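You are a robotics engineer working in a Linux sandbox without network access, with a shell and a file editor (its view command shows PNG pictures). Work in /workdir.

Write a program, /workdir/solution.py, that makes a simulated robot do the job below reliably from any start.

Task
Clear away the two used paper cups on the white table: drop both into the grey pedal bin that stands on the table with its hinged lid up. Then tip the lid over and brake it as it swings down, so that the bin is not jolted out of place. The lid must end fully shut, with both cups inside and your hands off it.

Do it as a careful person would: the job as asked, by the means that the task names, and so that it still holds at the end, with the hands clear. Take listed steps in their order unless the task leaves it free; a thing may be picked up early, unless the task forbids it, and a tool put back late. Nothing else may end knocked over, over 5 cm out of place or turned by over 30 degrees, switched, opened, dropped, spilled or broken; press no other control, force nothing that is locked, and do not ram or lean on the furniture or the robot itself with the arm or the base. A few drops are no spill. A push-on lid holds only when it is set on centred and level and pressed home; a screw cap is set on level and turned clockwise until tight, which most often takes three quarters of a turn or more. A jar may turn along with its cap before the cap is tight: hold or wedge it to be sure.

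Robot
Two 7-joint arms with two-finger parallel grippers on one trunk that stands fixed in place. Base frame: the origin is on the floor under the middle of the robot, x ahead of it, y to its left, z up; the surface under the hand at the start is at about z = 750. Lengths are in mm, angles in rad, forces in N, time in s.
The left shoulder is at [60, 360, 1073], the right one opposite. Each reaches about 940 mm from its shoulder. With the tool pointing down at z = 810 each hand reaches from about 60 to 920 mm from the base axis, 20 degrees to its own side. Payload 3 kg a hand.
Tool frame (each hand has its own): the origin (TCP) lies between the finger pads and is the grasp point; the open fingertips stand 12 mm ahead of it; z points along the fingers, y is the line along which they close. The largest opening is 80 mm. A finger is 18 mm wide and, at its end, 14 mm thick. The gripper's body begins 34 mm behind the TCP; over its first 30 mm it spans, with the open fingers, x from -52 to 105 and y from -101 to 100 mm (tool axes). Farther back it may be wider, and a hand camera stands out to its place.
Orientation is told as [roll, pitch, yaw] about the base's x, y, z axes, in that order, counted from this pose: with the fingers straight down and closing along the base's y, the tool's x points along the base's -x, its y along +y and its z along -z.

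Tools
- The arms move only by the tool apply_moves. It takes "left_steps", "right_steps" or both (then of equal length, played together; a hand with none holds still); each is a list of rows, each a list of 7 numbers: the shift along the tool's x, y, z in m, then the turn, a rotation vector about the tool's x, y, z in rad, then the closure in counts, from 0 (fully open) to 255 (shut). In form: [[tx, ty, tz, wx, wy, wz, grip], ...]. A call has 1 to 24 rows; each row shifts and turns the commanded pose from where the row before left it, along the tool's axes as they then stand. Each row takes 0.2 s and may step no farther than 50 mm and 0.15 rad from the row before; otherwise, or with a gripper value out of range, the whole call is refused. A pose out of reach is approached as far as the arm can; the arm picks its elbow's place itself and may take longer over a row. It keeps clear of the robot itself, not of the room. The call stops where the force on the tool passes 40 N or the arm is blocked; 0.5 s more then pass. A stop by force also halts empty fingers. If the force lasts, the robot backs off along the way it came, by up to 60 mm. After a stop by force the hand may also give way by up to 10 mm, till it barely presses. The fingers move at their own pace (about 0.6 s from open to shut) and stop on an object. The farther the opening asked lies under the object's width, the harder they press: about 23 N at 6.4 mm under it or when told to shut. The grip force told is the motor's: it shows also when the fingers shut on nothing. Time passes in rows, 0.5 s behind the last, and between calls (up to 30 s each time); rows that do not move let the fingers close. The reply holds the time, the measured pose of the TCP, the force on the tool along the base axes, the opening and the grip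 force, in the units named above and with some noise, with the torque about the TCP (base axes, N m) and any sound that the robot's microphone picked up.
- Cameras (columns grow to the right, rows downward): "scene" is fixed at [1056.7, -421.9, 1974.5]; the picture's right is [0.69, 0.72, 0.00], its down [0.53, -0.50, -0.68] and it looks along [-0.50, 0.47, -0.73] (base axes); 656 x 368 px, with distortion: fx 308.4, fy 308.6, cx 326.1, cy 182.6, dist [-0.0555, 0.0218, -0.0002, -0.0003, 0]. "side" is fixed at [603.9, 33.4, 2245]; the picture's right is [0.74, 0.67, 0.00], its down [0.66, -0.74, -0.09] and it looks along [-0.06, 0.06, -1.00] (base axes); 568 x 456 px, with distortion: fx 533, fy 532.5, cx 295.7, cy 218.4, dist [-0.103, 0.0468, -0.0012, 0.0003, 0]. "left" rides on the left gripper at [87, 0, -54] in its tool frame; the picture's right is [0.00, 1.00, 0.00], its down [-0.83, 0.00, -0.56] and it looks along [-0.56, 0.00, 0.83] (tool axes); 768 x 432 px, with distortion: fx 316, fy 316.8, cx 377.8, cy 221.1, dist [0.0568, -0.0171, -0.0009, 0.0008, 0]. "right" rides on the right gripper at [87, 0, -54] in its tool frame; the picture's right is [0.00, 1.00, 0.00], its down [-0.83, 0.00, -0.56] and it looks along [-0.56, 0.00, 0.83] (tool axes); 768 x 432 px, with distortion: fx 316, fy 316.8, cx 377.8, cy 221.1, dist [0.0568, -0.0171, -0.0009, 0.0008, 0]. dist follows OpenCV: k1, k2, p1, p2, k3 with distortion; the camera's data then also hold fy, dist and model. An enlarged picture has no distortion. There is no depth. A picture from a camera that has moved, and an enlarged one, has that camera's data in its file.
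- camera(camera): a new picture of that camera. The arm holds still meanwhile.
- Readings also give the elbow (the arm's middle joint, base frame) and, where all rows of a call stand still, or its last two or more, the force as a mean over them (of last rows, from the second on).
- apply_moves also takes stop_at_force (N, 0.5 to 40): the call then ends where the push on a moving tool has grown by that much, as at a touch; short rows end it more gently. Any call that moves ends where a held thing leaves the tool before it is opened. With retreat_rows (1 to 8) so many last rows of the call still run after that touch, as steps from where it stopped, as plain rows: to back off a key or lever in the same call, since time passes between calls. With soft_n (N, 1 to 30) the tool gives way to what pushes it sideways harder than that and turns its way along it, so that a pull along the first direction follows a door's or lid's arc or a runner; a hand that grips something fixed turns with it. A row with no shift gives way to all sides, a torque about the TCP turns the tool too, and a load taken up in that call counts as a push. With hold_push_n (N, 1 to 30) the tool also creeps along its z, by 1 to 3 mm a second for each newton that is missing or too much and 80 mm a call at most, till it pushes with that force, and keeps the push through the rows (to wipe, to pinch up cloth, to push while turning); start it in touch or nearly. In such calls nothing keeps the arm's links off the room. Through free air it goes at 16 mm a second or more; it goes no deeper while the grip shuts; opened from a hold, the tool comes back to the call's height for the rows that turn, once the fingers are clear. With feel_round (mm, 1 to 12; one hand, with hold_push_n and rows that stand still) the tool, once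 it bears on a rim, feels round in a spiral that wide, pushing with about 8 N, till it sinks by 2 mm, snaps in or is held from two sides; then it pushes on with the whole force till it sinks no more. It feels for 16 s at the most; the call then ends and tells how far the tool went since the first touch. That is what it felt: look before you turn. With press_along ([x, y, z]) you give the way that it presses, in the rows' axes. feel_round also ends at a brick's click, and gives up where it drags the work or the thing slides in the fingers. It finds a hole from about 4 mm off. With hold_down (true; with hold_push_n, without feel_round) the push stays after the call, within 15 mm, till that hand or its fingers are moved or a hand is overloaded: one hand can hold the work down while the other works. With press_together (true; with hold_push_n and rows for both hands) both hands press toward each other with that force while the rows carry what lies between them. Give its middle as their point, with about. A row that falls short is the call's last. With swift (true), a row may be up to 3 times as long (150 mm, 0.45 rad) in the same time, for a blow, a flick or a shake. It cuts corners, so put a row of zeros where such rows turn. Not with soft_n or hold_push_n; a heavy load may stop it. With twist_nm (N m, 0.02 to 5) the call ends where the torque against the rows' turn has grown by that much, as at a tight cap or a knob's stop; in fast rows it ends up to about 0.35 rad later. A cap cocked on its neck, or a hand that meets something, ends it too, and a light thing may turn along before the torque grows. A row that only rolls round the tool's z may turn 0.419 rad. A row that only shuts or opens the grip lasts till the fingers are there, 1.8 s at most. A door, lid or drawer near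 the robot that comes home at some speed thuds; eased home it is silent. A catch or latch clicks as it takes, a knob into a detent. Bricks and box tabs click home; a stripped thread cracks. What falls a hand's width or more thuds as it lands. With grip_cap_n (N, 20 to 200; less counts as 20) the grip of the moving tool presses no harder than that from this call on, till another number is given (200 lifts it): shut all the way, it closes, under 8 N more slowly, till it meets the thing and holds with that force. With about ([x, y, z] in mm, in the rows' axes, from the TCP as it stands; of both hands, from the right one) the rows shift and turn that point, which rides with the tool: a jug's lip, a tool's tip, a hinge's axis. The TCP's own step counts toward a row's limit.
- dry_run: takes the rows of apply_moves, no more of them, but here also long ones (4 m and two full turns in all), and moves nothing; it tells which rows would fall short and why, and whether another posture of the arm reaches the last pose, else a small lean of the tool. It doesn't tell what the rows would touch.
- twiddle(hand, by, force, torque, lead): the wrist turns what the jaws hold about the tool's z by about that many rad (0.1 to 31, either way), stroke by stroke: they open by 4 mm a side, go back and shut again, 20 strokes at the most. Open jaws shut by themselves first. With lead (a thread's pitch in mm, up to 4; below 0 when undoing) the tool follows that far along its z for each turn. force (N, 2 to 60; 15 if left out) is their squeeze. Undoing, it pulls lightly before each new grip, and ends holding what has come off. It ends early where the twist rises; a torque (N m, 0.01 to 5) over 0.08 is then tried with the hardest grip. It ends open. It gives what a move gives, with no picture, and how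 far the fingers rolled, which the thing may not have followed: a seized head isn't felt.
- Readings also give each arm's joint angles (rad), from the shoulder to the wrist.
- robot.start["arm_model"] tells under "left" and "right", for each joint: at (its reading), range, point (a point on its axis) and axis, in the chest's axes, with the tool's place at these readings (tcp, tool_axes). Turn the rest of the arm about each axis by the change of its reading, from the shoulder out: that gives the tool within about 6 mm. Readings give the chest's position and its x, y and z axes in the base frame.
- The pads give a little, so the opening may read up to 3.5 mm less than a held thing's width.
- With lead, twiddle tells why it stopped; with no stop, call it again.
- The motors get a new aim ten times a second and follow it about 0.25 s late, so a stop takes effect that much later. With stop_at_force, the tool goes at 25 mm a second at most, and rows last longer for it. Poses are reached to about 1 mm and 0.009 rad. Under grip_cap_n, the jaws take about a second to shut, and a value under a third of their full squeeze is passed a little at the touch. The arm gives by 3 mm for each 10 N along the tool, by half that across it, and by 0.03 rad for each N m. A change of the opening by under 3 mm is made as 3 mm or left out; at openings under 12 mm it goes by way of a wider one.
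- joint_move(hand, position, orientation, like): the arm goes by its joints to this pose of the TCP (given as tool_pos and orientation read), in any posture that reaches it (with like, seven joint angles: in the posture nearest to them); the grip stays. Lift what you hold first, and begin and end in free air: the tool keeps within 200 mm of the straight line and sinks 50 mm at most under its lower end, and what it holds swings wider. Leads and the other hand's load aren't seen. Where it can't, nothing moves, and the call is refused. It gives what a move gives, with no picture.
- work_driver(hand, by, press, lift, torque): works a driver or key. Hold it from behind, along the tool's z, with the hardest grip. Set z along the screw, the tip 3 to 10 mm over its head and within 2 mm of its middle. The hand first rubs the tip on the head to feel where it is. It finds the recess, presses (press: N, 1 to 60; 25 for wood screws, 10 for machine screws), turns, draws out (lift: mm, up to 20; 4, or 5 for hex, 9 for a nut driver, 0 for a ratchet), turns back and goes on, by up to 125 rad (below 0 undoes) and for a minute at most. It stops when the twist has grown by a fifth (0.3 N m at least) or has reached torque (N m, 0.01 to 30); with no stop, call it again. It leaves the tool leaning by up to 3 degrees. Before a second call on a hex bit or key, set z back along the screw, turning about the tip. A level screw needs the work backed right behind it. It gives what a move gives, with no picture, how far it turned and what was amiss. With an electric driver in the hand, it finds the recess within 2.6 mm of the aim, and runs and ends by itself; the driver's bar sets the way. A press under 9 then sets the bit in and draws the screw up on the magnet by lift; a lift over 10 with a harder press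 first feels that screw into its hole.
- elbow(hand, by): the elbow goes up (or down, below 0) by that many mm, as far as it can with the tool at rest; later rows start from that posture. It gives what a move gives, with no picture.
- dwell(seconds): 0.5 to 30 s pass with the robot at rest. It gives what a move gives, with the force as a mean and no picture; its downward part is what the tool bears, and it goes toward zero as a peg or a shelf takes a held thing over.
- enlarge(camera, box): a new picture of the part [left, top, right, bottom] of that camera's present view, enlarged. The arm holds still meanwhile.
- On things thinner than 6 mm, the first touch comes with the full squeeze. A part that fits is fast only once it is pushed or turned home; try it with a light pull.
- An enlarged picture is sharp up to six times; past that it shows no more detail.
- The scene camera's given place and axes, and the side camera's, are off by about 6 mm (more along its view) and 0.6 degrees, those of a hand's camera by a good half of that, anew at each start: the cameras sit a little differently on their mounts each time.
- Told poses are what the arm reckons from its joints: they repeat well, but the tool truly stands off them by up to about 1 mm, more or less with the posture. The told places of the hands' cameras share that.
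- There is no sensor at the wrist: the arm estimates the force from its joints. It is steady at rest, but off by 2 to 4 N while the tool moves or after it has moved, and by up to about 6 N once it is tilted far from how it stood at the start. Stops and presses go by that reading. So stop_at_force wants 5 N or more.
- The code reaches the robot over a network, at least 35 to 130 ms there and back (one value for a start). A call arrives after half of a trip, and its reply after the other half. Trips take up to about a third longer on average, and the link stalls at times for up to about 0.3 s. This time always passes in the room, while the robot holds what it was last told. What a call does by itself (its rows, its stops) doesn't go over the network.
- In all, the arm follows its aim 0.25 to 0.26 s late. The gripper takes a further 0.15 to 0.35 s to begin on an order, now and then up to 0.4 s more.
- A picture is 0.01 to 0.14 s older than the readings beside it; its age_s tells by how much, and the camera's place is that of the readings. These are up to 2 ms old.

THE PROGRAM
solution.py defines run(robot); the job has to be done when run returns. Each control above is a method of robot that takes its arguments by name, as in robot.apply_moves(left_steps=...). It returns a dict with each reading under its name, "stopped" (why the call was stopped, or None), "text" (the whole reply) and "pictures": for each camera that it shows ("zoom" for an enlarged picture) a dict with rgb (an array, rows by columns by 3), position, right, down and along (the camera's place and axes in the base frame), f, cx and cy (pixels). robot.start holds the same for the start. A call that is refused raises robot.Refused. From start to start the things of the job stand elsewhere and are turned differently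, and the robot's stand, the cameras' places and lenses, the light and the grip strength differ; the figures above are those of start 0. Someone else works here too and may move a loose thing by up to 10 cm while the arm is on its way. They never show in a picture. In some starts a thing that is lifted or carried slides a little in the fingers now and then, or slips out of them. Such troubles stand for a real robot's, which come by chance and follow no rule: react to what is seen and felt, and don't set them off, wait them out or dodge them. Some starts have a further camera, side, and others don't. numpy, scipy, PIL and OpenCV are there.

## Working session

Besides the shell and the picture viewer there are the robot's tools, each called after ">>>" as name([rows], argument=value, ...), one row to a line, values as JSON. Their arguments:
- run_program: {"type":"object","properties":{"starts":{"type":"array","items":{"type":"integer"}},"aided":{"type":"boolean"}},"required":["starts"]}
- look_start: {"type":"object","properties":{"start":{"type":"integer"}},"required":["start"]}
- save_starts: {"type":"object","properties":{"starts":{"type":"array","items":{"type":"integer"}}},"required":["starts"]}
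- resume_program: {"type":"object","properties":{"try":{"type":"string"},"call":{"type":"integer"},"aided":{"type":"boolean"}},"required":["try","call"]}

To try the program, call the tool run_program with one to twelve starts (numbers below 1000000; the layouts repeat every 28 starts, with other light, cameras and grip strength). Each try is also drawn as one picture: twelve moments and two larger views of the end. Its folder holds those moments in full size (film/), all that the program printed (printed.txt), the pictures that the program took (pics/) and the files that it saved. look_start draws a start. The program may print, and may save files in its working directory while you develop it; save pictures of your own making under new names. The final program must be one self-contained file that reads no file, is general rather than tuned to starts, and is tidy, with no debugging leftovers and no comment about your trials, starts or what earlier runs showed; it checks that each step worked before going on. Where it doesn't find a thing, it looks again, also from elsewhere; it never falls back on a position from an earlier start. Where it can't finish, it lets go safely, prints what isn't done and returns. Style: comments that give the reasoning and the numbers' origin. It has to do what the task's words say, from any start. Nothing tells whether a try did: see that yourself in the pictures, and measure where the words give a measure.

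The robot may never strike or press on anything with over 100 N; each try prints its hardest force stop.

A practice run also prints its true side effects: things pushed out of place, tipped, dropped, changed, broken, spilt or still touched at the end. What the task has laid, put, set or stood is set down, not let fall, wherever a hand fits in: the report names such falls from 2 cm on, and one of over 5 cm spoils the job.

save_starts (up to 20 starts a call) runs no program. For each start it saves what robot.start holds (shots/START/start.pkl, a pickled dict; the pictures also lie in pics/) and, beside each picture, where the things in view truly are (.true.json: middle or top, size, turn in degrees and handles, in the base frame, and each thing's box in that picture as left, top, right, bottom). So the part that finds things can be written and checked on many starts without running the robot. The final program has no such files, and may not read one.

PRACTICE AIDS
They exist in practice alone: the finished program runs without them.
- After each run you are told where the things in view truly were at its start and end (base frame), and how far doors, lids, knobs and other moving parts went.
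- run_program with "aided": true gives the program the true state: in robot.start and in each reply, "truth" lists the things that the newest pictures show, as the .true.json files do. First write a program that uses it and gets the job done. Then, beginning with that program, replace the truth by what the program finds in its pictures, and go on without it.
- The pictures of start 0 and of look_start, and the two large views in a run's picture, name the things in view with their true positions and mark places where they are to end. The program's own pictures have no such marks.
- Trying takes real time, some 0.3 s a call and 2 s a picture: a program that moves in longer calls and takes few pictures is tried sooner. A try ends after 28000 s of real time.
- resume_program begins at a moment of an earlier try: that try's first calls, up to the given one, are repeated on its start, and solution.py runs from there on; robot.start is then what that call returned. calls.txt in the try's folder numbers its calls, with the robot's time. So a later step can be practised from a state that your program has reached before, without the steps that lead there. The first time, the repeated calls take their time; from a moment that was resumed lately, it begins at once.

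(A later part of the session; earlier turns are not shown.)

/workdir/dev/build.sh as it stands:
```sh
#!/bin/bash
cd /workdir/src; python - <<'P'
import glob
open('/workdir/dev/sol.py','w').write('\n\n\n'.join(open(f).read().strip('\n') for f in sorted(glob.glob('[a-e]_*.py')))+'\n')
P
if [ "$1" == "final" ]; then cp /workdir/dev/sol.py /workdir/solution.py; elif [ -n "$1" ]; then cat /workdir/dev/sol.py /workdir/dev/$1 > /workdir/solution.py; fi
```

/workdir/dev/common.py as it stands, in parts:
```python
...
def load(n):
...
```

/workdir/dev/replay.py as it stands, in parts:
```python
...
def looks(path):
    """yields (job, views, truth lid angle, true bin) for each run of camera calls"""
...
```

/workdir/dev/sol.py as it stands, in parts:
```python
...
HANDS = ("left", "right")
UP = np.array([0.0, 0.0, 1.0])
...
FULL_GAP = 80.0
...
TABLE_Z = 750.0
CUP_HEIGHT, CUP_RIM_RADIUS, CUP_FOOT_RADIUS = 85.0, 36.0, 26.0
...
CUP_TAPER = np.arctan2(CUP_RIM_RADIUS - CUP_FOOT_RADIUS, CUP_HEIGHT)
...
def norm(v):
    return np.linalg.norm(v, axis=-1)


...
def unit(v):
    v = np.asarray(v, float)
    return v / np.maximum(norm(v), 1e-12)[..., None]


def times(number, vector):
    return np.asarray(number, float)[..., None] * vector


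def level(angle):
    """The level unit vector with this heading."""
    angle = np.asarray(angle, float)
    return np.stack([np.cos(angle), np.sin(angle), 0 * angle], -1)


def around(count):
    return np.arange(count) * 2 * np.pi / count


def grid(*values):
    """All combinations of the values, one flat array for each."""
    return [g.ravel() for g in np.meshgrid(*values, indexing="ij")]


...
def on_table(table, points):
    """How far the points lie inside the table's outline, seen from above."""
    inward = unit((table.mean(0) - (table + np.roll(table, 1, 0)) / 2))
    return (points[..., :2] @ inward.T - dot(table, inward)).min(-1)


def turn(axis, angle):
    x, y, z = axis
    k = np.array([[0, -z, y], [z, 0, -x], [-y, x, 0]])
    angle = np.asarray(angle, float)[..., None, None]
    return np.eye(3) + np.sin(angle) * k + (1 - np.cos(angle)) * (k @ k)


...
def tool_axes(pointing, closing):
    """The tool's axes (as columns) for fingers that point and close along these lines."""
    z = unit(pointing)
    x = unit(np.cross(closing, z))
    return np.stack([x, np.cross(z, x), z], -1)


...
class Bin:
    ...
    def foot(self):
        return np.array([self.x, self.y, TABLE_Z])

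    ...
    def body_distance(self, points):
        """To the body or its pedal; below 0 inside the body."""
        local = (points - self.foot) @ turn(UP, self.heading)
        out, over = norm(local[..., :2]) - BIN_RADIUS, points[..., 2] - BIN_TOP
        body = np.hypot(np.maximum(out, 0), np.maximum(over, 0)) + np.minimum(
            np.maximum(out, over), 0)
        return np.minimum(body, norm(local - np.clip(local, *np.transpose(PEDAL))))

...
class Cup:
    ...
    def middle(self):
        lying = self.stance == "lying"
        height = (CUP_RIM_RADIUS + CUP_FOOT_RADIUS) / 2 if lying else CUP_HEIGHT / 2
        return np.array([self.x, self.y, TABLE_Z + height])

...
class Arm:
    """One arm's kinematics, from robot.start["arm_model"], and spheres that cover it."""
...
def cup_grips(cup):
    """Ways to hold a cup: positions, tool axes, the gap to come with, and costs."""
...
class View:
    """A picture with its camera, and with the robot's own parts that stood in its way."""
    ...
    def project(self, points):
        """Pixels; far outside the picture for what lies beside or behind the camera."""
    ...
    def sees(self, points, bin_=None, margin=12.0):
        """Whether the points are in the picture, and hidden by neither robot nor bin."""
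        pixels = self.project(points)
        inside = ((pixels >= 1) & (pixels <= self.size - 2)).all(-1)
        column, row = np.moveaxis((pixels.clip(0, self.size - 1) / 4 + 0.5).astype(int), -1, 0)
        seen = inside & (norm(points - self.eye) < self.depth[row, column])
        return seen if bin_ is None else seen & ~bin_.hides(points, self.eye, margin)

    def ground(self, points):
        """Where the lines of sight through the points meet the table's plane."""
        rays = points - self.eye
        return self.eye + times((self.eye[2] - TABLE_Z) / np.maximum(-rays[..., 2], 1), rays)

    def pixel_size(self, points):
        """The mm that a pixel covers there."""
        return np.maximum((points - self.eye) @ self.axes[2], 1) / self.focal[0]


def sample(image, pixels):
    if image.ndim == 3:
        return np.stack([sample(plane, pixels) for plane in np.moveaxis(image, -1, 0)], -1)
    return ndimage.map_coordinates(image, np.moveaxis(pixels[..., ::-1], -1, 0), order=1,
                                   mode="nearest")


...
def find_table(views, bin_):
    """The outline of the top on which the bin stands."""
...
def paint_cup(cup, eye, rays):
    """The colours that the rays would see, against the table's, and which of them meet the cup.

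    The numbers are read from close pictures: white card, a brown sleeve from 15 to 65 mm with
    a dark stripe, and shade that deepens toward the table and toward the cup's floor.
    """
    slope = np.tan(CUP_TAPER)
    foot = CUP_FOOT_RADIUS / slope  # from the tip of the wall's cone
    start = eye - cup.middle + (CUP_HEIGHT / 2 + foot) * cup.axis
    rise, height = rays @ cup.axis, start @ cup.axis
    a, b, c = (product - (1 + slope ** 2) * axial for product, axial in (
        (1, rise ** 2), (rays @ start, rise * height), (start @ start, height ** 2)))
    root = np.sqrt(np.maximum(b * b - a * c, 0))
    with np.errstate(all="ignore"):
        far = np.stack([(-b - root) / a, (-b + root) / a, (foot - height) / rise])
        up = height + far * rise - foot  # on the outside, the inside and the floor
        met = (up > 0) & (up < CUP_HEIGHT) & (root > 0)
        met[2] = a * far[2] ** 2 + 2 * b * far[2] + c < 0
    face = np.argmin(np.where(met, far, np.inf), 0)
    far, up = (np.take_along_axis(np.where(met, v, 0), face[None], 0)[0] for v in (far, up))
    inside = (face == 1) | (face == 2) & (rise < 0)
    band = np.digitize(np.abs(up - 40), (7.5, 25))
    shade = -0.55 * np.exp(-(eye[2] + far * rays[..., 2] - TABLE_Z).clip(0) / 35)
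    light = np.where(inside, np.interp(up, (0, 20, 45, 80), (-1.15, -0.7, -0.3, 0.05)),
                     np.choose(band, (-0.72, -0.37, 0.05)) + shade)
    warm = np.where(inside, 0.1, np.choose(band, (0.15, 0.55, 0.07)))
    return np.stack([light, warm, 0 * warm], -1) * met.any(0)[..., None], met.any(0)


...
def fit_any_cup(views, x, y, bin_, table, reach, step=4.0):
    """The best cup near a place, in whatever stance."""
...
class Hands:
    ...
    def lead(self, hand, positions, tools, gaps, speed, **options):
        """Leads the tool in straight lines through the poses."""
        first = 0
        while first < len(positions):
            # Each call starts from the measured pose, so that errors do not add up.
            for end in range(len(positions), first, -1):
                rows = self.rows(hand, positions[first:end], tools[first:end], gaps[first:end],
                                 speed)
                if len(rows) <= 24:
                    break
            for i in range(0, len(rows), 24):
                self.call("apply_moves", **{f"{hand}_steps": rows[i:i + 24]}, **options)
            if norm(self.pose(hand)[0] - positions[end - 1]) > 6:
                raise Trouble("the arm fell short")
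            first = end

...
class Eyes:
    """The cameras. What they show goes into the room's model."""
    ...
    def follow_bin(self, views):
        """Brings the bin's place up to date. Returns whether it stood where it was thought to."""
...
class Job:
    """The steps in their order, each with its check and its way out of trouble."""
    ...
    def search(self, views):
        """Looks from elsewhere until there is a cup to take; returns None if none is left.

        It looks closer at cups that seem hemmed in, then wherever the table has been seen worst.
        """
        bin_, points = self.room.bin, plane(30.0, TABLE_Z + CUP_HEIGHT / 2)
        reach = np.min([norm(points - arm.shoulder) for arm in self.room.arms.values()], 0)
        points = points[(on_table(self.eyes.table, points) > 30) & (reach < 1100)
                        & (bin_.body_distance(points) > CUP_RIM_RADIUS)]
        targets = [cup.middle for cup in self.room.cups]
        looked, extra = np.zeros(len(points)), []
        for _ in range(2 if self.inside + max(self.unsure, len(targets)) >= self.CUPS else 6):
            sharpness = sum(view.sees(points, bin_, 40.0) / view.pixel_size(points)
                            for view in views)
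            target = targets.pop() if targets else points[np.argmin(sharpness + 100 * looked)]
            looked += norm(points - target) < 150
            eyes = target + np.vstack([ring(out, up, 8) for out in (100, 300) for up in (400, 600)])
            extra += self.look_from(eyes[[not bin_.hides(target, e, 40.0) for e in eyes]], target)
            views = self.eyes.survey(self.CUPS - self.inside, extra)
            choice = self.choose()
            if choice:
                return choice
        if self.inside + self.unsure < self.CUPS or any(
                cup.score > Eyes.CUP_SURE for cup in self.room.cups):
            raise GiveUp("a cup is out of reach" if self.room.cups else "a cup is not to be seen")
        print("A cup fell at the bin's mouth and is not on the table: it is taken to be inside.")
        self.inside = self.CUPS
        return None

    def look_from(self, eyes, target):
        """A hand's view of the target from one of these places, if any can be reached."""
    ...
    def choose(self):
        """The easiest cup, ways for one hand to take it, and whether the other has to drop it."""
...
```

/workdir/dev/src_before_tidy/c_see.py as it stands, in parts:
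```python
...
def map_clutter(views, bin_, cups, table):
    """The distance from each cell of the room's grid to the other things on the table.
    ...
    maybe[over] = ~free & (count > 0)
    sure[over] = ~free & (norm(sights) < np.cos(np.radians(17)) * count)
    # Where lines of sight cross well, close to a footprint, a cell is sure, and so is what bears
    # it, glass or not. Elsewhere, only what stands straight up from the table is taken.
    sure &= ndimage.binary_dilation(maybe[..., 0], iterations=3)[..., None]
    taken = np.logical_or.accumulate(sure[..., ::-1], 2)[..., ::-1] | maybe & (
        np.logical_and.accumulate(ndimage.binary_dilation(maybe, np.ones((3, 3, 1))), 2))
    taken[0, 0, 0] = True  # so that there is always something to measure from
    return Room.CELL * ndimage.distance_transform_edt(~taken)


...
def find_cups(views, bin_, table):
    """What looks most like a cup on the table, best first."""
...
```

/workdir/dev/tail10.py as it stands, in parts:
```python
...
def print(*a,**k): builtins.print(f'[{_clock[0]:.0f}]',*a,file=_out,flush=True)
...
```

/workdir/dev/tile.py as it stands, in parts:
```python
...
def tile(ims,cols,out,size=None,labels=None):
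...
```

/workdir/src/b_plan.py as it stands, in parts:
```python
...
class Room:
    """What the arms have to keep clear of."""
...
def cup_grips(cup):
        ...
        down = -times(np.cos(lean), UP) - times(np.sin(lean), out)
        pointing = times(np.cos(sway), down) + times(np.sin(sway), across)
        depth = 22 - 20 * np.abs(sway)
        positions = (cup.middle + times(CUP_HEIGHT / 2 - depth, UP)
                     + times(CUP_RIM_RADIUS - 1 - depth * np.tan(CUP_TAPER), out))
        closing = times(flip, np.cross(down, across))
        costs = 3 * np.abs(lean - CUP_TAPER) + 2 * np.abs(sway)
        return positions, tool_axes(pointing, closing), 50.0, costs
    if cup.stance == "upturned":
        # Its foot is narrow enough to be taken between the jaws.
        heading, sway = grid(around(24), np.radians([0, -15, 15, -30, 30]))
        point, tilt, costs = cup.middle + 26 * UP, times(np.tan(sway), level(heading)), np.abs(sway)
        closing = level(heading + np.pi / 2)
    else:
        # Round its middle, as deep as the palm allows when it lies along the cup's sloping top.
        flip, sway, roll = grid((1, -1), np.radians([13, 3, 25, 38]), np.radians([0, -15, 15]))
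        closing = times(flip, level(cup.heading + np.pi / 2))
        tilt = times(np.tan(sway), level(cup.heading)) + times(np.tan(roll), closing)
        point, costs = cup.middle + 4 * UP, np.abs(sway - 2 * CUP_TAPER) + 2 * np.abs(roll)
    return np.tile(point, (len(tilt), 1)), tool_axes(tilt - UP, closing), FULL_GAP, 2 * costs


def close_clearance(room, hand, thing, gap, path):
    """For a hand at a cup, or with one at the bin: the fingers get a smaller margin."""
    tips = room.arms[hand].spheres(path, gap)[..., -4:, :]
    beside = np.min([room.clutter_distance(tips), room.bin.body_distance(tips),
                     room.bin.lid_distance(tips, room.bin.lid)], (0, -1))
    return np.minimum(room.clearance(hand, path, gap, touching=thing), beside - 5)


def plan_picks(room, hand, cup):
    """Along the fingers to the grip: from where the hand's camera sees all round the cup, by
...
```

```bash
cd /workdir && for n in 2016 2017 2023 2024 2025; do echo "== $n"; sed -n '/forced slip/,$p' runs/035_start$n/out.txt | grep -v "fresh\|bin True" | sed 's/\[\[.*//; s/  */ /g; s/apply_moves //; s/ cost [0-9.]*//' | cut -c1-120 | tr '\n' ';' | cut -c1-2300; echo; done
```

```text
== 2016
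[109] forced slip at [ 663. -75. 1144.];[112] thud None ;[114] Setback: the cup slipped out of the fingers.;[122] fit 2 lyi(756,-57) s0.54 e9;[122] fit 2 lyi(386,-729) s0.43 e581;[122] survey 2 ['upr(396,-146) s0.91 e3'] 9s;[122] choose upr(396,-146) s0.91 e3 right lean 7 8s;[148] at right [ 436. -169. 922.] lean 7 0s;[148] fit 1 upr(396,-148) s0.92 e2;[152] fit 1 upr(394,-148) s0.79 e0;[166] at right [ 771. 86. 1201.] lean 30 0s;[171] thud None ;[181] fit 2 lyi(756,-55) s0.54 e11;[181] fit 2 lyi(383,-725) s0.43 e757;[181] survey 1 [] 9s;[181] choose none;[196] at right [ 446. -790. 1095.] lean 45 0s;[200] fit 2 lyi(756,-55) s0.54 e11;[200] survey 1 [] 9s;[200] choose none;[200] fit 2 lyi(753,-56) s0.54 e10;[200] fit 2 lyi(1042,-882) s0.52 e865;[200] survey 1 [] 10s;[200] choose none;[226] at left [ 732. 439. 1143.] lean 3 0s;[231] fit 2 lyi(753,-56) s0.54 e10;[231] fit 2 lyi(1042,-882) s0.52 e865;[231] survey 1 [] 12s;[231] choose none;[231] fit 2 lyi(753,-56) s0.54 e10;[231] fit 2 lyi(1042,-882) s0.52 e865;[231] survey 1 [] 13s;[231] choose none;[264] at right [ 858. -527. 1118.] lean 48 0s;[270] fit 2 lyi(753,-59) s0.54 e7;[270] survey 1 [] 11s;[270] choose none;[288] at right [ 858. -153. 1118.] lean 48 0s;[295] fit 2 lyi(753,-55) s0.54 e11;[295] survey 1 [] 12s;[295] choose none;[295] Not done, because a cup is not to be seen: 1 of 2 cups are in the bin, and the lid has not been seen shut.;[295] end 703s real, 146 cpu;

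== 2017
[88] forced slip at [ 432. -279. 1228.];[90] thud None ;[92] Setback: the cup slipped out of the fingers.;[101] survey 2 ['upr(361,200) s0.86 e3', 'upr(428,-301) s0.82 e5'] 8s;[101] choose upr(361,200) s0.86 e3 right lean 16 4s;[122] at right [388. 154. 924.] lean 16 0s;[122] fit 1 upr(363,200) s0.85 e1;[126] fit 1 upr(363,202) s0.79 e2;[138] joint_move thud stopped (right hand): the held thing left the tool; the commanded pose is now the measured one ;[140] Setback: the cup slipped out of the fingers.;[146] fit 2 lyi(576,179) s0.67 e0;[146] survey 2 ['upr(428,-301) s0.82 e5', 'lyi(576,179) s0.67 e0'] 8s;[146] choose upr(428,-301) s0.82 e5 right lean 16 3s;[168] at right [ 428. -354. 924.] lean 16 0s;[168] fit 1 upr(433,-299) s0.87 e2;[172] fit 1 upr(433,-299) s0.88 e2;[183] joint_move thud stopped (right hand): the held thing left the tool; the commanded pose is now the measured one ;[185] Setback: the cup slipped out of the fingers.;[191] fit 2 lyi(573,179) s0.68 e3;[191] survey 2 ['upr(356,-548) s0.86 e3', 'lyi(573,179) s0.68 e3'] 9s;[191] choose upr(356,-548) s0.86 e3 right lean 7 2s;[209] at right [ 396. -571. 922.] lean 7 0s;[209] fit 1 upr(358,-548) s0.91 e1;[213] fit 1 upr(358,-548) s0.84 e1;[226] at right [ 612. -193. 1212.] lean 0 0s;[232] thud None ;[239] fit 2 lyi(577,179) s0.67 e1;[239] survey 1 ['lyi(577,179) s0.67 e1'] 9s;[239] choose none;[255] at left [ 626. 149. 1098.] lean 26 0s;[259] fit 2 lyi(574,178) s0.68 e2;[259] survey 1 ['lyi(574,178) s0.68 e2'] 12s;[259] choose none;[275] at right [ 326. -1000. 1095.] lean 45 0s;[281] fit 2 lyi(574,178) s0.68 e2;[281] survey 1 ['lyi(574,178) s0.68 e2'] 13s;[281] choose none;[281] A cup fell at the bin's mouth and is not on the table: it is taken to be inside.;[281] lid 94 true 94.0;[312] at right [ 705.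 -111. 1387.] lean 53 0s;[322] lid 62 true 60.8;[350] lid 0 true -0.0;[350] end 747s real, 128 cpu;

== 2023
[53] forced slip at [ 554. 176. 1179.];[55] thud None ;[57] Setback: the cup slipped out of the fingers.;[65] fit 2 lyi(537,174) s0.65 e2;[65] survey 2 ['upr(308,-425) s0.89 e1', 'lyi(537,174) s0.65 e2'] 10s;[65] choose upr(308,-425) s0.89 e1 right lean 30 2s;[85] at right [ 392. -448. 908.] lean 30 0s;[85] fit 1 upr(307,-423) s0.85 e1;[88] fit 1 upr(305,-423) s0.82 e3;[105] at right [ 773. -145. 1207.] lean 15 0s;[111] thud None ;[122] fit 2 lyi(538,174) s0.65 e3;[122] survey 1 ['lyi(538,174) s0.65 e3'] 11s;[122] choose none;[138] at left [ 615. 132. 1090.] lean 36 0s;[142] fit 2 lyi(537,174) s0.65 e2;[142] survey 1 ['lyi(537,174) s0.65 e2'] 10s;[142] choose none;[142] fit 2 lyi(537,178) s0.65 e6;[142] survey 1 ['lyi(537,178) s0.65 e6'] 11s;[142] choose none;[142] Not done, because a cup is out of reach: 1 of 2 cups are in the bin, and the lid has not been seen shut.;[142] end 418s real, 69 cpu;

== 2024
[56] forced slip at [341. 170. 985.];[58] thud None ;[60] Setback: the cup slipped out of the fingers.;[69] fit 2 lyi(199,211) s0.74 e3;[69] survey 2 ['upr(380,-436) s0.89 e3', 'lyi(199,211) s0.74 e3'] 10s;[69] choose upr(380,-436) s0.89 e3 right lean 7 2s;[88] at right [ 420. -459. 922.] lean 7 0s;[88] fit 1 upr(383,-438) s0.93 e2;[91] fit 1 upr(383,-437) s0.85 e1;[105] at right [ 728. -27. 1204.] lean 15 0s;[110] thud None ;[118] fit 2 lyi(276,-913) s0.51 e1038;[118] fit 2 upr(189,-150) s0.44 e339;[118] survey 1 [] 8s;[118] choose none;[118] fit 2 lyi(263,-909) s0.51 e1041;[118] fit 2 upr(189,-150) s0.44 e339;[118] survey 1 [] 9s;[118] choose none;[141] at right [ 737. -302. 1117.] lean 49 0s;[146] fit 2 lyi(260,-909) s0.51 e1043;[146] fit 2 upr(189,-152) s0.45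 e343;[146] survey 1 [] 10s;[146] choose none;[162] at right [ 874. -347. 1095.] lean 45 0s;[168] fit 2 lyi(266,-909) s0.51 e1039;[168] fit 2 upr(185,-142) s0.43 e334;[168] survey 1 [] 12s;[168] choose none;[187] at left [ 801. 230. 1100.] lean 65 0s;[192] fit 2 lyi(260,-909) s0.51 e1043;[192] fit 2 lyi(165,-123) s0.46 e318;[192] survey 1 [] 13s;[192] choose none;[211] at right [ 513. -934. 1095.] lean 45 0s;[216] fit 2 lyi(256,-909) s0.50 e1045;[216] fit 2 lyi(166,-138) s0.45 e334;[216] survey 1 [] 15s;[216] choose none;[238] at right [ 329. -940. 1109.] lean 26 0s;[243] fit 2 upr(185,-157) s0.41 e354;[243] survey 1 [] 17s;[243] choose none;[243] Not done, because a cup is not to be seen: 1 of 2 cups are in the bin, and the lid has not been seen shut.;[243] end 665s real, 126 cpu;

== 2025
[54] forced slip at [ 690. -257. 1276.];[56] thud None ;[58] Setback: the cup slipped out of the fingers.;[65] fit 2 lyi(671,-250) s0.64 e2;[65] survey 2 ['upr(452,163) s0.89 e2', 'lyi(671,-250) s0.64 e2'] 9s;[65] choose upr(452,163) s0.89 e2 right lean 7 4s;[88] at right [452. 117. 922.] lean 7 0s;[88] fit 1 upr(452,166) s0.93 e1;[92] fit 1 upr(454,164) s0.82 e2;[108] at right [ 776. -68. 1204.] lean 15 1s;[113] thud None ;[123] fit 2 lyi(670,-250) s0.64 e1;[123] survey 1 ['lyi(670,-250) s0.64 e1'] 9s;[123] choose none;[138] at right [ 747. -292. 1090.] lean 36 0s;[143] fit 2 lyi(670,-250) s0.64 e1;[143] survey 1 ['lyi(670,-250) s0.64 e1'] 9s;[143] choose none;[159] at right [ 507. -868. 1102.] lean 36 0s;[164] fit 2 lyi(670,-250) s0.64 e1;[164] survey 1 ['lyi(670,-250) s0.64 e1'] 10s;[164] choose none;[164] Not done, because a cup is out of reach: 1 of 2 cups are in the bin, and the lid has not been seen shut.;[164] end 418s real, 69 cpu;
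```

```bash
cd /workdir && python - <<'E'
import pickle,numpy as np,sys
sys.path.insert(0,'dev')
from sol import *
from PIL import Image,ImageDraw
tg={2016:(755,-66),2017:(576,179),2023:(536,172),2024:(195,205),2025:(669,-251)}
W=Image.new('RGB',(1250,500)); D=ImageDraw.Draw(W)
for i,(n,xy) in enumerate(tg.items()):
    s,L=pickle.load(open(f'runs/035_start{n}/log.pkl','rb')); P=np.array([*xy,781.]); C=[]
    k0=[j for j,(a,k,r) in enumerate(L) if r.get('heard')][0]
    for j,(a,k,r) in enumerate(L):
        if a!='camera' or j<k0 or (n==2017 and r['clock']<140): continue
        p=r['pictures'][k['camera']]; v=View(k['camera'],p,np.zeros((0,4)))
        if v.sees(P) and any(abs(t['centre'][0]-xy[0])<15 and abs(t['centre'][1]-xy[1])<15 for t in r['truth']): C.append((v.pixel_size(P),k['camera'],v,p))
    C.sort(key=lambda c:c[0]); sel=[C[0]]+[c for c in C if c[1]!=C[0][1]][:1]
    for j,(ps,cam,v,p) in enumerate(sel):
        c=v.project(P); h=210/ps
        W.paste(Image.fromarray(np.asarray(p['rgb'])).crop((c[0]-h,c[1]-h,c[0]+h,c[1]+h)).resize((246,246),Image.BICUBIC),(i*250,j*250)); D.text((i*250+3,j*250+3),f'{n} {cam}',fill='red')
W.save('dev/inside.png')
E
```

```text
Traceback (most recent call last):
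  File "<stdin>", line 13, in <module>
  File "<stdin>", line 13, in <genexpr>
KeyError: 'centre'
```

View /workdir/dev/inside.png

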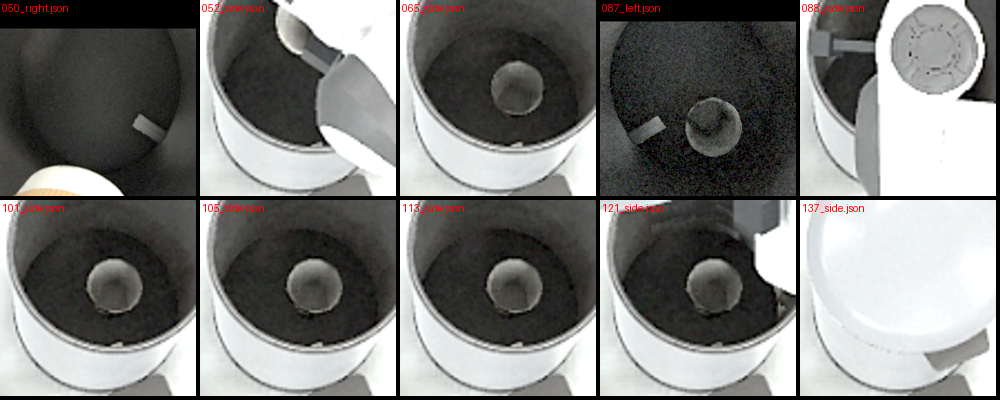

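```bash
cd /workdir && cat > dev/t21.py <<'E'
import pickle,numpy as np,sys
from sol import *
from PIL import Image,ImageDraw
tg={2016:(755,-66),2017:(576,179),2023:(536,172),2024:(195,205),2025:(669,-251)}
W=Image.new('RGB',(1250,500)); D=ImageDraw.Draw(W)
for i,(n,xy) in enumerate(tg.items()):
    s,L=pickle.load(open(f'../runs/035_start{n}/log.pkl','rb')); P=np.array([*xy,781.]); C=[]
    k0=[j for j,(a,k,r) in enumerate(L) if r.get('heard')][0]
    for j,(a,k,r) in enumerate(L):
        if a!='camera' or j<k0 or (n==2017 and r['clock']<140): continue
        p=r['pictures'][k['camera']]; v=View(k['camera'],p,np.zeros((0,4)))
        if v.sees(P) and any(t['name']=='paper cup' and abs(t['centre'][0]-xy[0])<15 and abs(t['centre'][1]-xy[1])<15 for t in r['truth']): C.append((v.pixel_size(P),k['camera'],v,p))
    C.sort(key=lambda c:c[0]); sel=[C[0]]+[c for c in C if c[1]!=C[0][1]][:1]
    for j,(ps,cam,v,p) in enumerate(sel):
        c=v.project(P); h=210/ps
        W.paste(Image.fromarray(np.asarray(p['rgb'])).crop((c[0]-h,c[1]-h,c[0]+h,c[1]+h)).resize((246,246),Image.BICUBIC),(i*250,j*250)); D.text((i*250+3,j*250+3),f'{n} {cam}',fill='red')
W.save('falls.png')
E
cd dev && python t21.py
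```

```text
Traceback (most recent call last):
  File "/workdir/dev/t21.py", line 10, in <module>
    if a!='camera' or j<k0 or (n==2017 and r['clock']<140): continue
                                           ~^^^^^^^^^
KeyError: 'clock'
```

View /workdir/dev/falls.png

```text
The path /workdir/dev/falls.png does not exist. Please provide a valid path.
```

```bash
cd /workdir/dev && sed -i "s/(n==2017 and r\['clock'\]<140)/False/" t21.py && python t21.py
```

```text
(no output)
```

View /workdir/dev/falls.png

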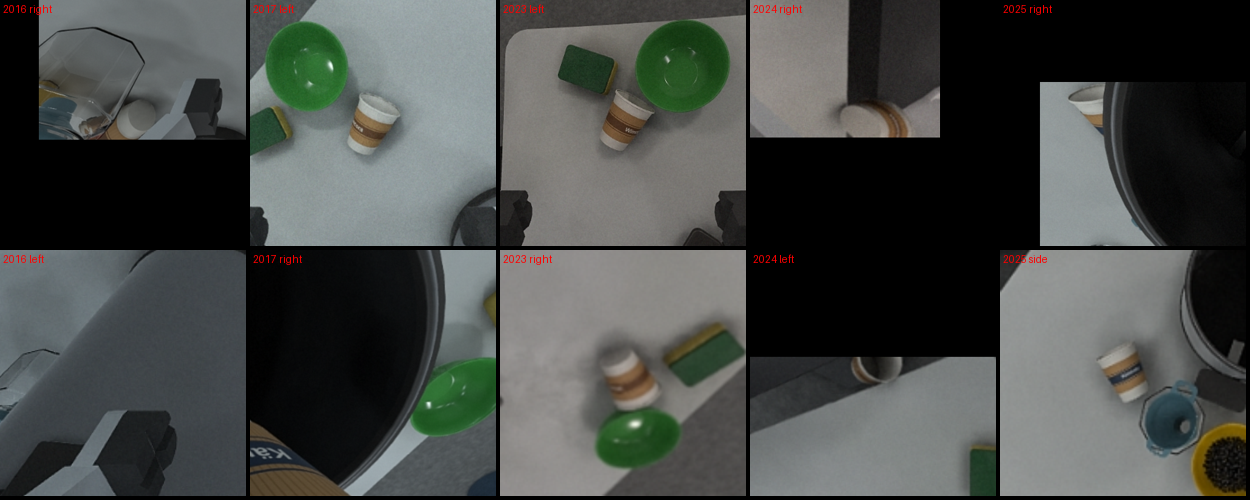

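```bash
cd /workdir/dev && cat > t22.py <<'E'
# collect close and far views of lying cups with truth; cache
import pickle,glob,numpy as np
from replay import *
out=[]
for f in sorted(glob.glob('../runs/*/log.pkl')):
    try: s,L=pickle.load(open(f,'rb'))
    except Exception: continue
    if not isinstance(L,list): continue
    if not any(t['name']=='paper cup' and 778<t['centre'][2]<784 for n,k,r in L for t in r.get('truth') or []): continue
    seen=set(); tab=None
    for job,V,T in looks(f):
        if len(V)>1 and tab is None:
            try: job.eyes.follow_bin(V)
            except Trouble: continue
            tab=find_table(V+job.first_views,job.room.bin)
        for c in T.get('cups',[]):
            if 778<c['centre'][2]<784 and job.room.bin.body_distance(np.array(c['centre']))>0:
                key=(round(c['centre'][0]/20),round(c['centre'][1]/20),len(V)>1 , round(V[0].eye[2]/40))
                if key in seen or not any(v.sees(np.array(c['centre']),job.room.bin) for v in V): continue
                seen.add(key); cup=fit_any_cup(V,*c['centre'][:2],job.room.bin,tab,25.)
                out.append((f.split('/')[2],V,job.room.bin,tab,cup,c)); print(out[-1][0][4:],len(V),cup.stance[:2],'%.2f'%cup.score,'e%.0f'%np.hypot(cup.x-c['centre'][0],cup.y-c['centre'][1]),end=' | ')
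pickle.dump(out,open('lying.pkl','wb'))
E
python t22.py; python - <<'E'
import pickle,numpy as np
from sol import *
from PIL import Image
D=[d for d in pickle.load(open('lying.pkl','rb')) if d[4].stance=='lying']
D=D[::max(1,len(D)//9)][:9]
W=Image.new('RGB',(130*len(D),260))
for i,(n,V,b,tab,cup,c) in enumerate(D):
    v=min((v for v in V if v.sees(cup.middle,b)),key=lambda v:v.pixel_size(cup.middle))
    x,y=np.mgrid[-64:64,-64:64]*1.3; P=cup.middle+np.stack([x,y,0*x],-1)
    pic=sample(v.colour,v.project(P)); m,met=paint_cup(cup,v.eye,unit(P-v.eye)); pic=pic-np.median(pic[~met],0)
    for j,a in enumerate((pic,m)):
        W.paste(Image.fromarray((np.exp(np.stack([a[...,0]+a[...,1]/2,a[...,0],a[...,0]-a[...,1]/2],-1))*170).clip(0,255).astype('uint8')),(i*130,j*130))
W.save('falls.png')
E
```

```text
start22 4 ly 0.73 e0 | start22 1 ly 0.81 e1 | start22 1 ly 0.83 e5 | start22 4 ly 0.71 e1 | start22 1 ly 0.79 e1 | start22 1 ly 0.82 e1 | start49 4 ly 0.72 e7 | start49 1 ly 0.76 e6 | start49 1 ly 0.77 e6 | start2016 4 ly 0.61 e0 | start2016 1 ly 0.49 e27 | start2017 4 ly 0.70 e6 | start2017 1 ly 0.72 e0 | start2022 4 ly 0.74 e4 | start2022 1 ly 0.79 e0 | start2022 1 ly 0.80 e0 | start2023 4 ly 0.64 e5 | start2023 1 ly 0.67 e4 | start2025 4 ly 0.65 e5 | start2025 1 ly 0.69 e4 | start2027 4 ly 0.73 e5 | start2027 1 ly 0.78 e1 | start2027 1 ly 0.78 e4 | start2028 4 ly 0.69 e6 | start2028 1 ly 0.75 e1 | start2028 1 ly 0.79 e1 | 
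```

View /workdir/dev/falls.png

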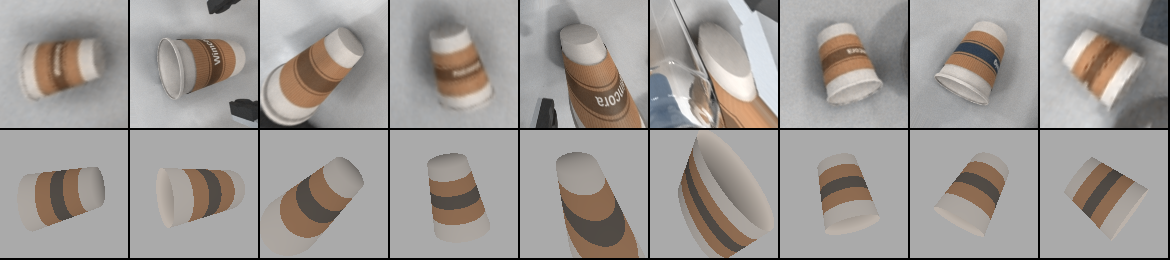

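```bash
cd /workdir/dev && cat t17.py; cat > t23.py <<'E'
import pickle,numpy as np
from sol import *
D=[d for d in pickle.load(open('lying.pkl','rb')) if d[4].stance=='lying' and '2016' not in d[0]]
A=[];Y=[];G=[]
for n,V,b,tab,cup,c in D:
    v=min((v for v in V if v.sees(cup.middle,b)),key=lambda v:v.pixel_size(cup.middle))
    x,y=np.mgrid[-45:45,-45:45]*2.; P=cup.middle+np.stack([x,y,0*x],-1); ok=v.sees(P,b)
    rays=unit(P-v.eye); pic=sample(v.colour,v.project(P)); m,met=paint_cup(cup,v.eye,rays)
    g=v.ground(P); t=np.clip((g-cup.middle)@cup.axis,-30,30); d=norm((g-cup.middle-times(t,cup.axis))[...,:2])
    bg=ok&~ndimage.binary_dilation(met,iterations=2)&(on_table(tab,g)>10)
    pic=pic-np.median(pic[bg&(d>75)],0)
    G.append([np.median(pic[bg&(np.abs(d-r)<4)][:,0]) if (bg&(np.abs(d-r)<4)).any() else np.nan for r in (20,28,36,44,52,60,70)])
    # height of the outer wall hit by marching
    far=norm(P-v.eye)[...,None]+np.arange(-70,70,1.); Q=v.eye+rays[:,:,None]*far[...,None]-cup.middle
    h=Q@cup.axis; R=Q-times(h,cup.axis); ins=(np.abs(h)<42.5)&(norm(R)<31+h*np.tan(CUP_TAPER)); i=np.argmax(ins,2)
    hh=np.take_along_axis(h,i[...,None],2)[...,0]+42.5; nz=np.take_along_axis(unit(R)[...,2],i[...,None],2)[...,0]
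    use=ok&ins.any(2)&(hh>3)&(hh<81)
    A.append(np.c_[hh[use],nz[use],pic[use],m[use]])
A=np.vstack(A); print('ground',np.nanmedian(G,0).round(2))
for lo,hi in ((3,13),(18,30),(35,45),(50,62),(68,80)):
    print(lo,hi,[tuple(np.median(A[(A[:,0]>lo)&(A[:,0]<hi)&(np.abs(A[:,1]-z)<0.1)][:,[2,5,3]],0).round(2).tolist()) for z in (0.1,0.4,0.7,0.95)])
E
python t23.py
```

```text
from common import *
from sol import *
for n in SURVEYS+FALLEN[3:]:
    room,V,t=views_of(n); W=[v for v in V[4:] if v.camera!='side' or n%2]
    b,m,q=find_bin(W,{}); tb=find_table(W,b); C=find_cups(W,b,tb)
    tc=[Cup(*c['centre'][:2]) for c in t['cups']]
    print(n,[f'{c.stance[:3]} {c.score:.2f} e{min(c.away(x) for x in tc):.0f}' for c in C[1:3]],end='; ')
ground [-0.31 -0.22 -0.17 -0.14 -0.08 -0.05 -0.01]
3 13 [(-0.24, -0.18, 0.05), (-0.16, -0.13, 0.05), (-0.01, -0.1, 0.06), (0.09, -0.07, 0.07)]
18 30 [(-0.56, -0.59, 0.38), (-0.47, -0.54, 0.46), (-0.47, -0.5, 0.61), (-0.38, -0.48, 0.6)]
35 45 [(-0.84, -0.92, 0.11), (-0.8, -0.88, 0.33), (-0.91, -0.84, 0.56), (-0.77, -0.82, 0.47)]
50 62 [(-0.54, -0.56, 0.39), (-0.49, -0.52, 0.53), (-0.48, -0.48, 0.61), (-0.4, -0.46, 0.6)]
68 80 [(-0.2, -0.13, 0.06), (-0.11, -0.08, 0.06), (-0.03, -0.05, 0.07), (0.08, -0.03, 0.07)]
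```

```bash
cd /workdir && python - <<'E'
def sub(p,*pairs):
    s=open(p).read()
    for a,b in pairs:
        assert s.count(a)==1,(p,a,s.count(a))
        s=s.replace(a,b)
    open(p,'w').write(s)
sub('src/c_see.py',
('''    shade = -0.55 * np.exp(-(eye[2] + far * rays[..., 2] - TABLE_Z).clip(0) / 35)
''','''    z = eye[2] + far * rays[..., 2]
    shade, shadow = -0.55 * np.exp(-(z - TABLE_Z).clip(0) / 35), 0
    if cup.stance == "lying":
        # The light comes from above: the wall's top is brighter, and the table beside it darker.
        shade += 0.12 * np.clip((z - cup.middle[2]) / CUP_RIM_RADIUS, 0, 1)
        ground = eye - cup.middle + times((TABLE_Z - eye[2]) / rays[..., 2].clip(None, -0.01), rays)
        off_axis = ground - times(np.clip(ground @ cup.axis, -30, 30), cup.axis)
        shadow = -0.35 * np.exp(-(norm(off_axis[..., :2]) / 45) ** 2)
'''),
('''    return np.stack([light, warm, 0 * warm], -1) * met.any(0)[..., None], met.any(0)
''','''    met = met.any(0)
    return np.stack([np.where(met, light, shadow), warm * met, 0 * warm], -1), met
'''))
E
dev/build.sh; cd dev; cat > t24.py <<'E'
import pickle
from sol import *
for n,V,b,tab,old,c in pickle.load(open('lying.pkl','rb')):
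    cup=fit_any_cup(V,*c['centre'][:2],b,tab,25.); print(n[9:],len(V),cup.stance[:2],'%.2f>%.2f'%(old.score,cup.score),'e%.0f'%np.hypot(cup.x-c['centre'][0],cup.y-c['centre'][1]),'h%.0f'%np.degrees(cup.heading-old.heading),end=' | ')
E
python t24.py; echo; python t17.py
```

```text
22 4 ly 0.73>0.78 e0 h0 | 22 1 ly 0.81>0.81 e5 h-4 | 22 1 ly 0.83>0.79 e5 h0 | 22 4 ly 0.71>0.75 e1 h0 | 22 1 ly 0.79>0.81 e1 h0 | 22 1 ly 0.82>0.81 e1 h0 | 49 4 ly 0.72>0.79 e5 h0 | 49 1 ly 0.76>0.78 e4 h0 | 49 1 ly 0.77>0.78 e6 h0 | 2016 4 ly 0.61>0.66 e0 h0 | 2016 1 ly 0.49>0.50 e24 h-4 | 2017 4 ly 0.70>0.78 e5 h2 | 2017 1 ly 0.72>0.76 e0 h0 | 2022 4 ly 0.74>0.79 e4 h0 | 2022 1 ly 0.79>0.78 e0 h0 | 2022 1 ly 0.80>0.77 e0 h-4 | 2023 4 ly 0.64>0.71 e5 h0 | 2023 1 ly 0.67>0.72 e4 h0 | 2025 4 ly 0.65>0.74 e5 h0 | 2025 1 ly 0.69>0.75 e4 h4 | 2027 4 ly 0.73>0.79 e5 h0 | 2027 1 ly 0.78>0.81 e0 h0 | 2027 1 ly 0.78>0.80 e0 h4 | 2028 4 ly 0.69>0.78 e6 h0 | 2028 1 ly 0.75>0.76 e1 h0 | 2028 1 ly 0.79>0.75 e1 h4 | 
56 ['upr 0.89 e4', 'lyi 0.48 e572']; 57 ['upr 0.84 e5', 'upr 0.39 e119']; 58 ['upr 0.88 e5', 'upr 0.40 e226']; 59 ['upr 0.88 e7', 'upr 0.37 e398']; 60 ['upr 0.87 e4', 'upr 0.51 e858']; 61 ['upr 0.89 e2', 'upr 0.43 e583']; 62 ['upr 0.90 e5', 'upr 0.47 e264']; 63 ['upr 0.84 e4', 'upt 0.44 e587']; 64 ['upr 0.89 e3', 'upr 0.49 e528']; 65 ['upr 0.88 e2', 'upr 0.42 e650']; 66 ['upr 0.86 e2', 'upr 0.60 e697']; 67 ['upr 0.90 e3', 'upr 0.42 e218']; 68 ['upr 0.87 e2', 'lyi 0.49 e547']; 71 ['upr 0.87 e8', 'upr 0.37 e379']; 72 ['upr 0.86 e2', 'lyi 0.47 e389']; 73 ['upr 0.88 e1', 'lyi 0.45 e672']; Traceback (most recent call last):
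  File "/workdir/dev/t17.py", line 4, in <module>
    room,V,t=views_of(n); W=[v for v in V[4:] if v.camera!='side' or n%2]
             ~~~~~~~~^^^
  File "/workdir/dev/common.py", line 40, in views_of
    L=pickle.load(open(glob.glob(f'/workdir/runs/*_start{n}/log.pkl')[0],'rb')); s=L['start']; t=load(n%28)[1]
                                                                                   ~^^^^^^^^^
TypeError: tuple indices must be integers or slices, not str
```

```bash
cd /workdir && python - <<'E'
def sub(p,*pairs):
    s=open(p).read()
    for a,b in pairs:
        assert s.count(a)==1,(p,a,s.count(a))
        s=s.replace(a,b)
    open(p,'w').write(s)
s=open('src/b_plan.py').read()
old=s[s.index('    if cup.stance == "upturned":'):s.index('def close_clearance')]
new='''    if cup.stance == "upturned":
        # Its foot is narrow enough to be taken between the jaws.
        heading, sway = grid(around(24), np.radians([0, -15, 15, -30, 30]))
        tools = tool_axes(times(np.tan(sway), level(heading)) - UP, level(heading + np.pi / 2))
        return np.tile(cup.middle + 26 * UP, (len(tools), 1)), tools, FULL_GAP, 2 * np.abs(sway)
    # A lying cup is taken round its middle, as deep as the palm allows when it lies along the
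    # cup's sloping top. Where things are in the way, it is taken nearer its narrow foot. There
    # the jaws have room to come askew, and turn it into line.
    flip, sway, roll, (along, skew) = *grid((1, -1), np.radians([13, 3, -12, 25, 38, 52]),
                                            np.radians([0, -10, 10, -20, 20]), range(6))[:3], None
    return None


'''
new='''    if cup.stance == "upturned":
        # Its foot is narrow enough to be taken between the jaws.
        heading, sway = grid(around(24), np.radians([0, -15, 15, -30, 30]))
        tools = tool_axes(times(np.tan(sway), level(heading)) - UP, level(heading + np.pi / 2))
        return np.tile(cup.middle + 26 * UP, (len(tools), 1)), tools, FULL_GAP, 2 * np.abs(sway)
    # A lying cup is taken round its middle, as deep as the palm allows when it lies along the
    # cup's sloping top. Where things are in the way it is taken nearer its foot, which is
    # narrow enough for the jaws to come askew and turn it into line.
    flip, sway, roll, footward, skew = grid((1, -1), np.radians([13, 3, -12, 25, 38, 52]),
                                            np.radians([0, -10, 10, -20, 20]), (0, 12, 24),
                                            np.radians([0, -12, 12, -24, 24]))
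    closing = times(flip, level(cup.heading + skew + np.pi / 2))
    pointing = times(np.tan(sway), level(cup.heading + skew)) - UP
    tools = tool_axes(pointing, closing) @ turn([1, 0, 0], roll)
    positions = cup.middle - times(footward, cup.axis) + times(4 + 2 * np.abs(sway), UP)
    costs = (2 * np.abs(sway - 2 * CUP_TAPER) + 4 * np.abs(roll) + 0.03 * footward
             + 3 * np.abs(skew))
    fits = (np.degrees(np.abs(skew)) < footward + 1) & (np.degrees(sway) > 2 - footward * 0.6)
    return positions[fits], tools[fits], FULL_GAP, costs[fits]


'''
sub('src/b_plan.py',(old,new))
sub('src/c_see.py',('''    return Room.CELL * ndimage.distance_transform_edt(~taken)
''','''    depth = np.maximum(ndimage.distance_transform_edt(taken) - 1, 0)
    return Room.CELL * (ndimage.distance_transform_edt(~taken) - depth)
'''))
E
dev/build.sh; cd dev; cat > t25.py <<'E'
from replay import *
import time
for n in (2016,2017,2023,2025):
    path=f'../runs/035_start{n}/log.pkl'; extra=[]; last=None
    for k,(job,V,T) in enumerate(looks(path)):
        if len(V)>1:
            try: job.eyes.follow_bin(V)
            except Trouble: break
            if all(norm(job.room.joints[h]-Job.PARKED)<0.2 for h in HANDS): last=V; st=dict(job.room.joints)
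            if job.eyes.table is None: job.eyes.table=find_table(V+job.first_views,job.room.bin)
        elif V[0].eye[2]>1080: extra+=V
    room=job.room; room.joints=st
    for W in (last,last+extra):
        room.cups=[c for c in find_cups(W,room.bin,job.eyes.table) if c.score>0.6]
        room.clutter=map_clutter(W,room.bin,room.cups,job.eyes.table); o=[]
        for add in (0,10,10,10):
            room.clutter+=add; t=time.time()
            o.append([(h[0],round(float(P[0].cost),1)) for c in room.cups for h in HANDS for P in [plan_picks(room,h,c)] if P])
        print(n,len(W),[(c.stance[:2],round(c.score,2)) for c in room.cups],o,'%.1fs'%(time.time()-t))
E
python t25.py
```

```text
2016 4 [] [[], [], [], []] 0.0s
2016 8 [] [[], [], [], []] 0.0s
2017 4 [('ly', 0.79)] [[('l', 5.1), ('r', 5.4)], [('l', 4.5), ('r', 4.6)], [('l', 4.1), ('r', 4.4)], [('l', 3.6), ('r', 3.8)]] 3.1s
2017 6 [('ly', 0.78)] [[('l', 5.1), ('r', 5.5)], [('l', 4.2), ('r', 4.4)], [('l', 3.3), ('r', 3.6)], [('l', 2.8), ('r', 3.1)]] 1.6s
2023 4 [('ly', 0.71)] [[('l', 3.5), ('r', 3.4)], [('l', 3.1), ('r', 2.9)], [('l', 2.5), ('r', 2.5)], [('l', 2.0), ('r', 2.1)]] 1.0s
2023 5 [('ly', 0.71)] [[('l', 3.5), ('r', 3.4)], [('l', 3.1), ('r', 3.0)], [('l', 2.5), ('r', 2.5)], [('l', 2.0), ('r', 2.1)]] 1.0s
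2025 4 [('ly', 0.73)] [[], [], [], [('r', 6.7)]] 1.0s
2025 6 [('ly', 0.74)] [[], [], [], [('r', 3.2)]] 0.6s
```

```bash
cd /workdir && python - <<'E'
def sub(p,*pairs):
    s=open(p).read()
    for a,b in pairs:
        assert s.count(a)==1,(p,a,s.count(a))
        s=s.replace(a,b)
    open(p,'w').write(s)
s=open('src/b_plan.py').read()
old=s[s.index('    # A lying cup is taken round'):s.index('def close_clearance')]
new='''    # A lying cup is best taken round its middle, with the palm along its sloping top. Where
    # things are in the way it is taken nearer an end; the foot is narrow enough for the jaws to
    # come askew and turn it into line. Rolled by over 20 degrees, a finger would meet the table.
    flip, sway, roll, footward, skew = grid((1, -1), np.radians([13, 0, -15, -30, -45, 25, 38, 52]),
                                            np.radians([0, -10, 10, -20, 20]), (-28, 0, 12, 24),
                                            np.radians([0, -12, 12, -24, 24]))
    positions = cup.middle - times(footward, cup.axis) + 5 * UP
    tools = tool_axes(times(np.tan(sway), level(cup.heading + skew)) - UP,
                      times(flip, level(cup.heading + skew + np.pi / 2)))
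    top = np.linspace(cup.middle - CUP_HEIGHT / 2 * cup.axis + CUP_FOOT_RADIUS * UP,
                      cup.middle + CUP_HEIGHT / 2 * cup.axis + CUP_RIM_RADIUS * UP, 9)
    palm = norm(((top - positions[:, None]) @ tools)[:, :, None] - Arm.HAND[:, :3]) - Arm.HAND[:, 3]
    fits = (palm.min((1, 2)) > 1) & (np.degrees(np.abs(skew)) < footward.clip(0) + 1)
    costs = 2 * np.abs(sway - 2 * CUP_TAPER) + 3 * np.abs([roll, skew, footward / 100]).sum(0)
    return positions[fits], (tools @ turn([1, 0, 0], roll))[fits], FULL_GAP, costs[fits]


'''
sub('src/b_plan.py',(old,new))
sub('src/e_job.py',
('''            choice = self.choose()
            if choice:
                return choice
        if self.inside + self.unsure < self.CUPS or any(
                cup.score > Eyes.CUP_SURE for cup in self.room.cups):
''','''            choice = self.choose()
            if choice:
                return choice
        # The map has things up to a cell too large. As a last resort that margin is given up.
        self.room.clutter += Room.CELL
        choice = self.choose()
        if choice:
            return choice
        likely = (Eyes.CUP_SEEN + Eyes.CUP_SURE) / 2
        if self.inside + self.unsure < self.CUPS or any(c.score > likely for c in self.room.cups):
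'''))
E
dev/build.sh; cd dev; sed -i 's/for add in (0,10,10,10)/for add in (0,15)/; s/(h\[0\],round(float(P\[0\].cost),1))/(h[0],round(float(P[0].cost),1),round(float((c.middle-P[0].positions[-1])@c.axis)))/' t25.py; python t25.py; python - <<'E'
from sol import *
c=Cup(500,0,'lying',0.); p,t,g,k=cup_grips(c); print(len(p))
print(sorted({(int(round((c.middle-a)@c.axis)),int(round(np.degrees(np.arctan2(b[0,2],-b[2,2]))))) for a,b in zip(p,t) if abs(b[1,2])<1e-6 and abs(b[0,1])<1e-6}))
E
```

```text
2016 4 [] [[], []] 0.0s
2016 8 [] [[], []] 0.0s
2017 4 [('ly', 0.79)] [[('l', 5.0, 23), ('r', 5.2, 23)], [('l', 4.2, 23), ('r', 4.6, 23)]] 3.4s
2017 6 [('ly', 0.78)] [[('l', 5.1, 23), ('r', 5.4, 23)], [('l', 3.2, -1), ('r', 3.5, -1)]] 1.5s
2023 4 [('ly', 0.71)] [[('l', 3.5, 23), ('r', 3.4, 23)], [('l', 2.8, 23), ('r', 2.8, 23)]] 1.5s
2023 5 [('ly', 0.71)] [[('l', 3.5, 23), ('r', 3.4, 23)], [('l', 2.8, 23), ('r', 2.8, 23)]] 1.6s
2025 4 [('ly', 0.73)] [[], []] 0.8s
2025 6 [('ly', 0.74)] [[], []] 0.8s
385
[(-29, 13), (-1, 0), (-1, 13), (-1, 25), (11, 0), (11, 13), (11, 25), (23, 0), (23, 13), (23, 25), (23, 38), (23, 52)]
```

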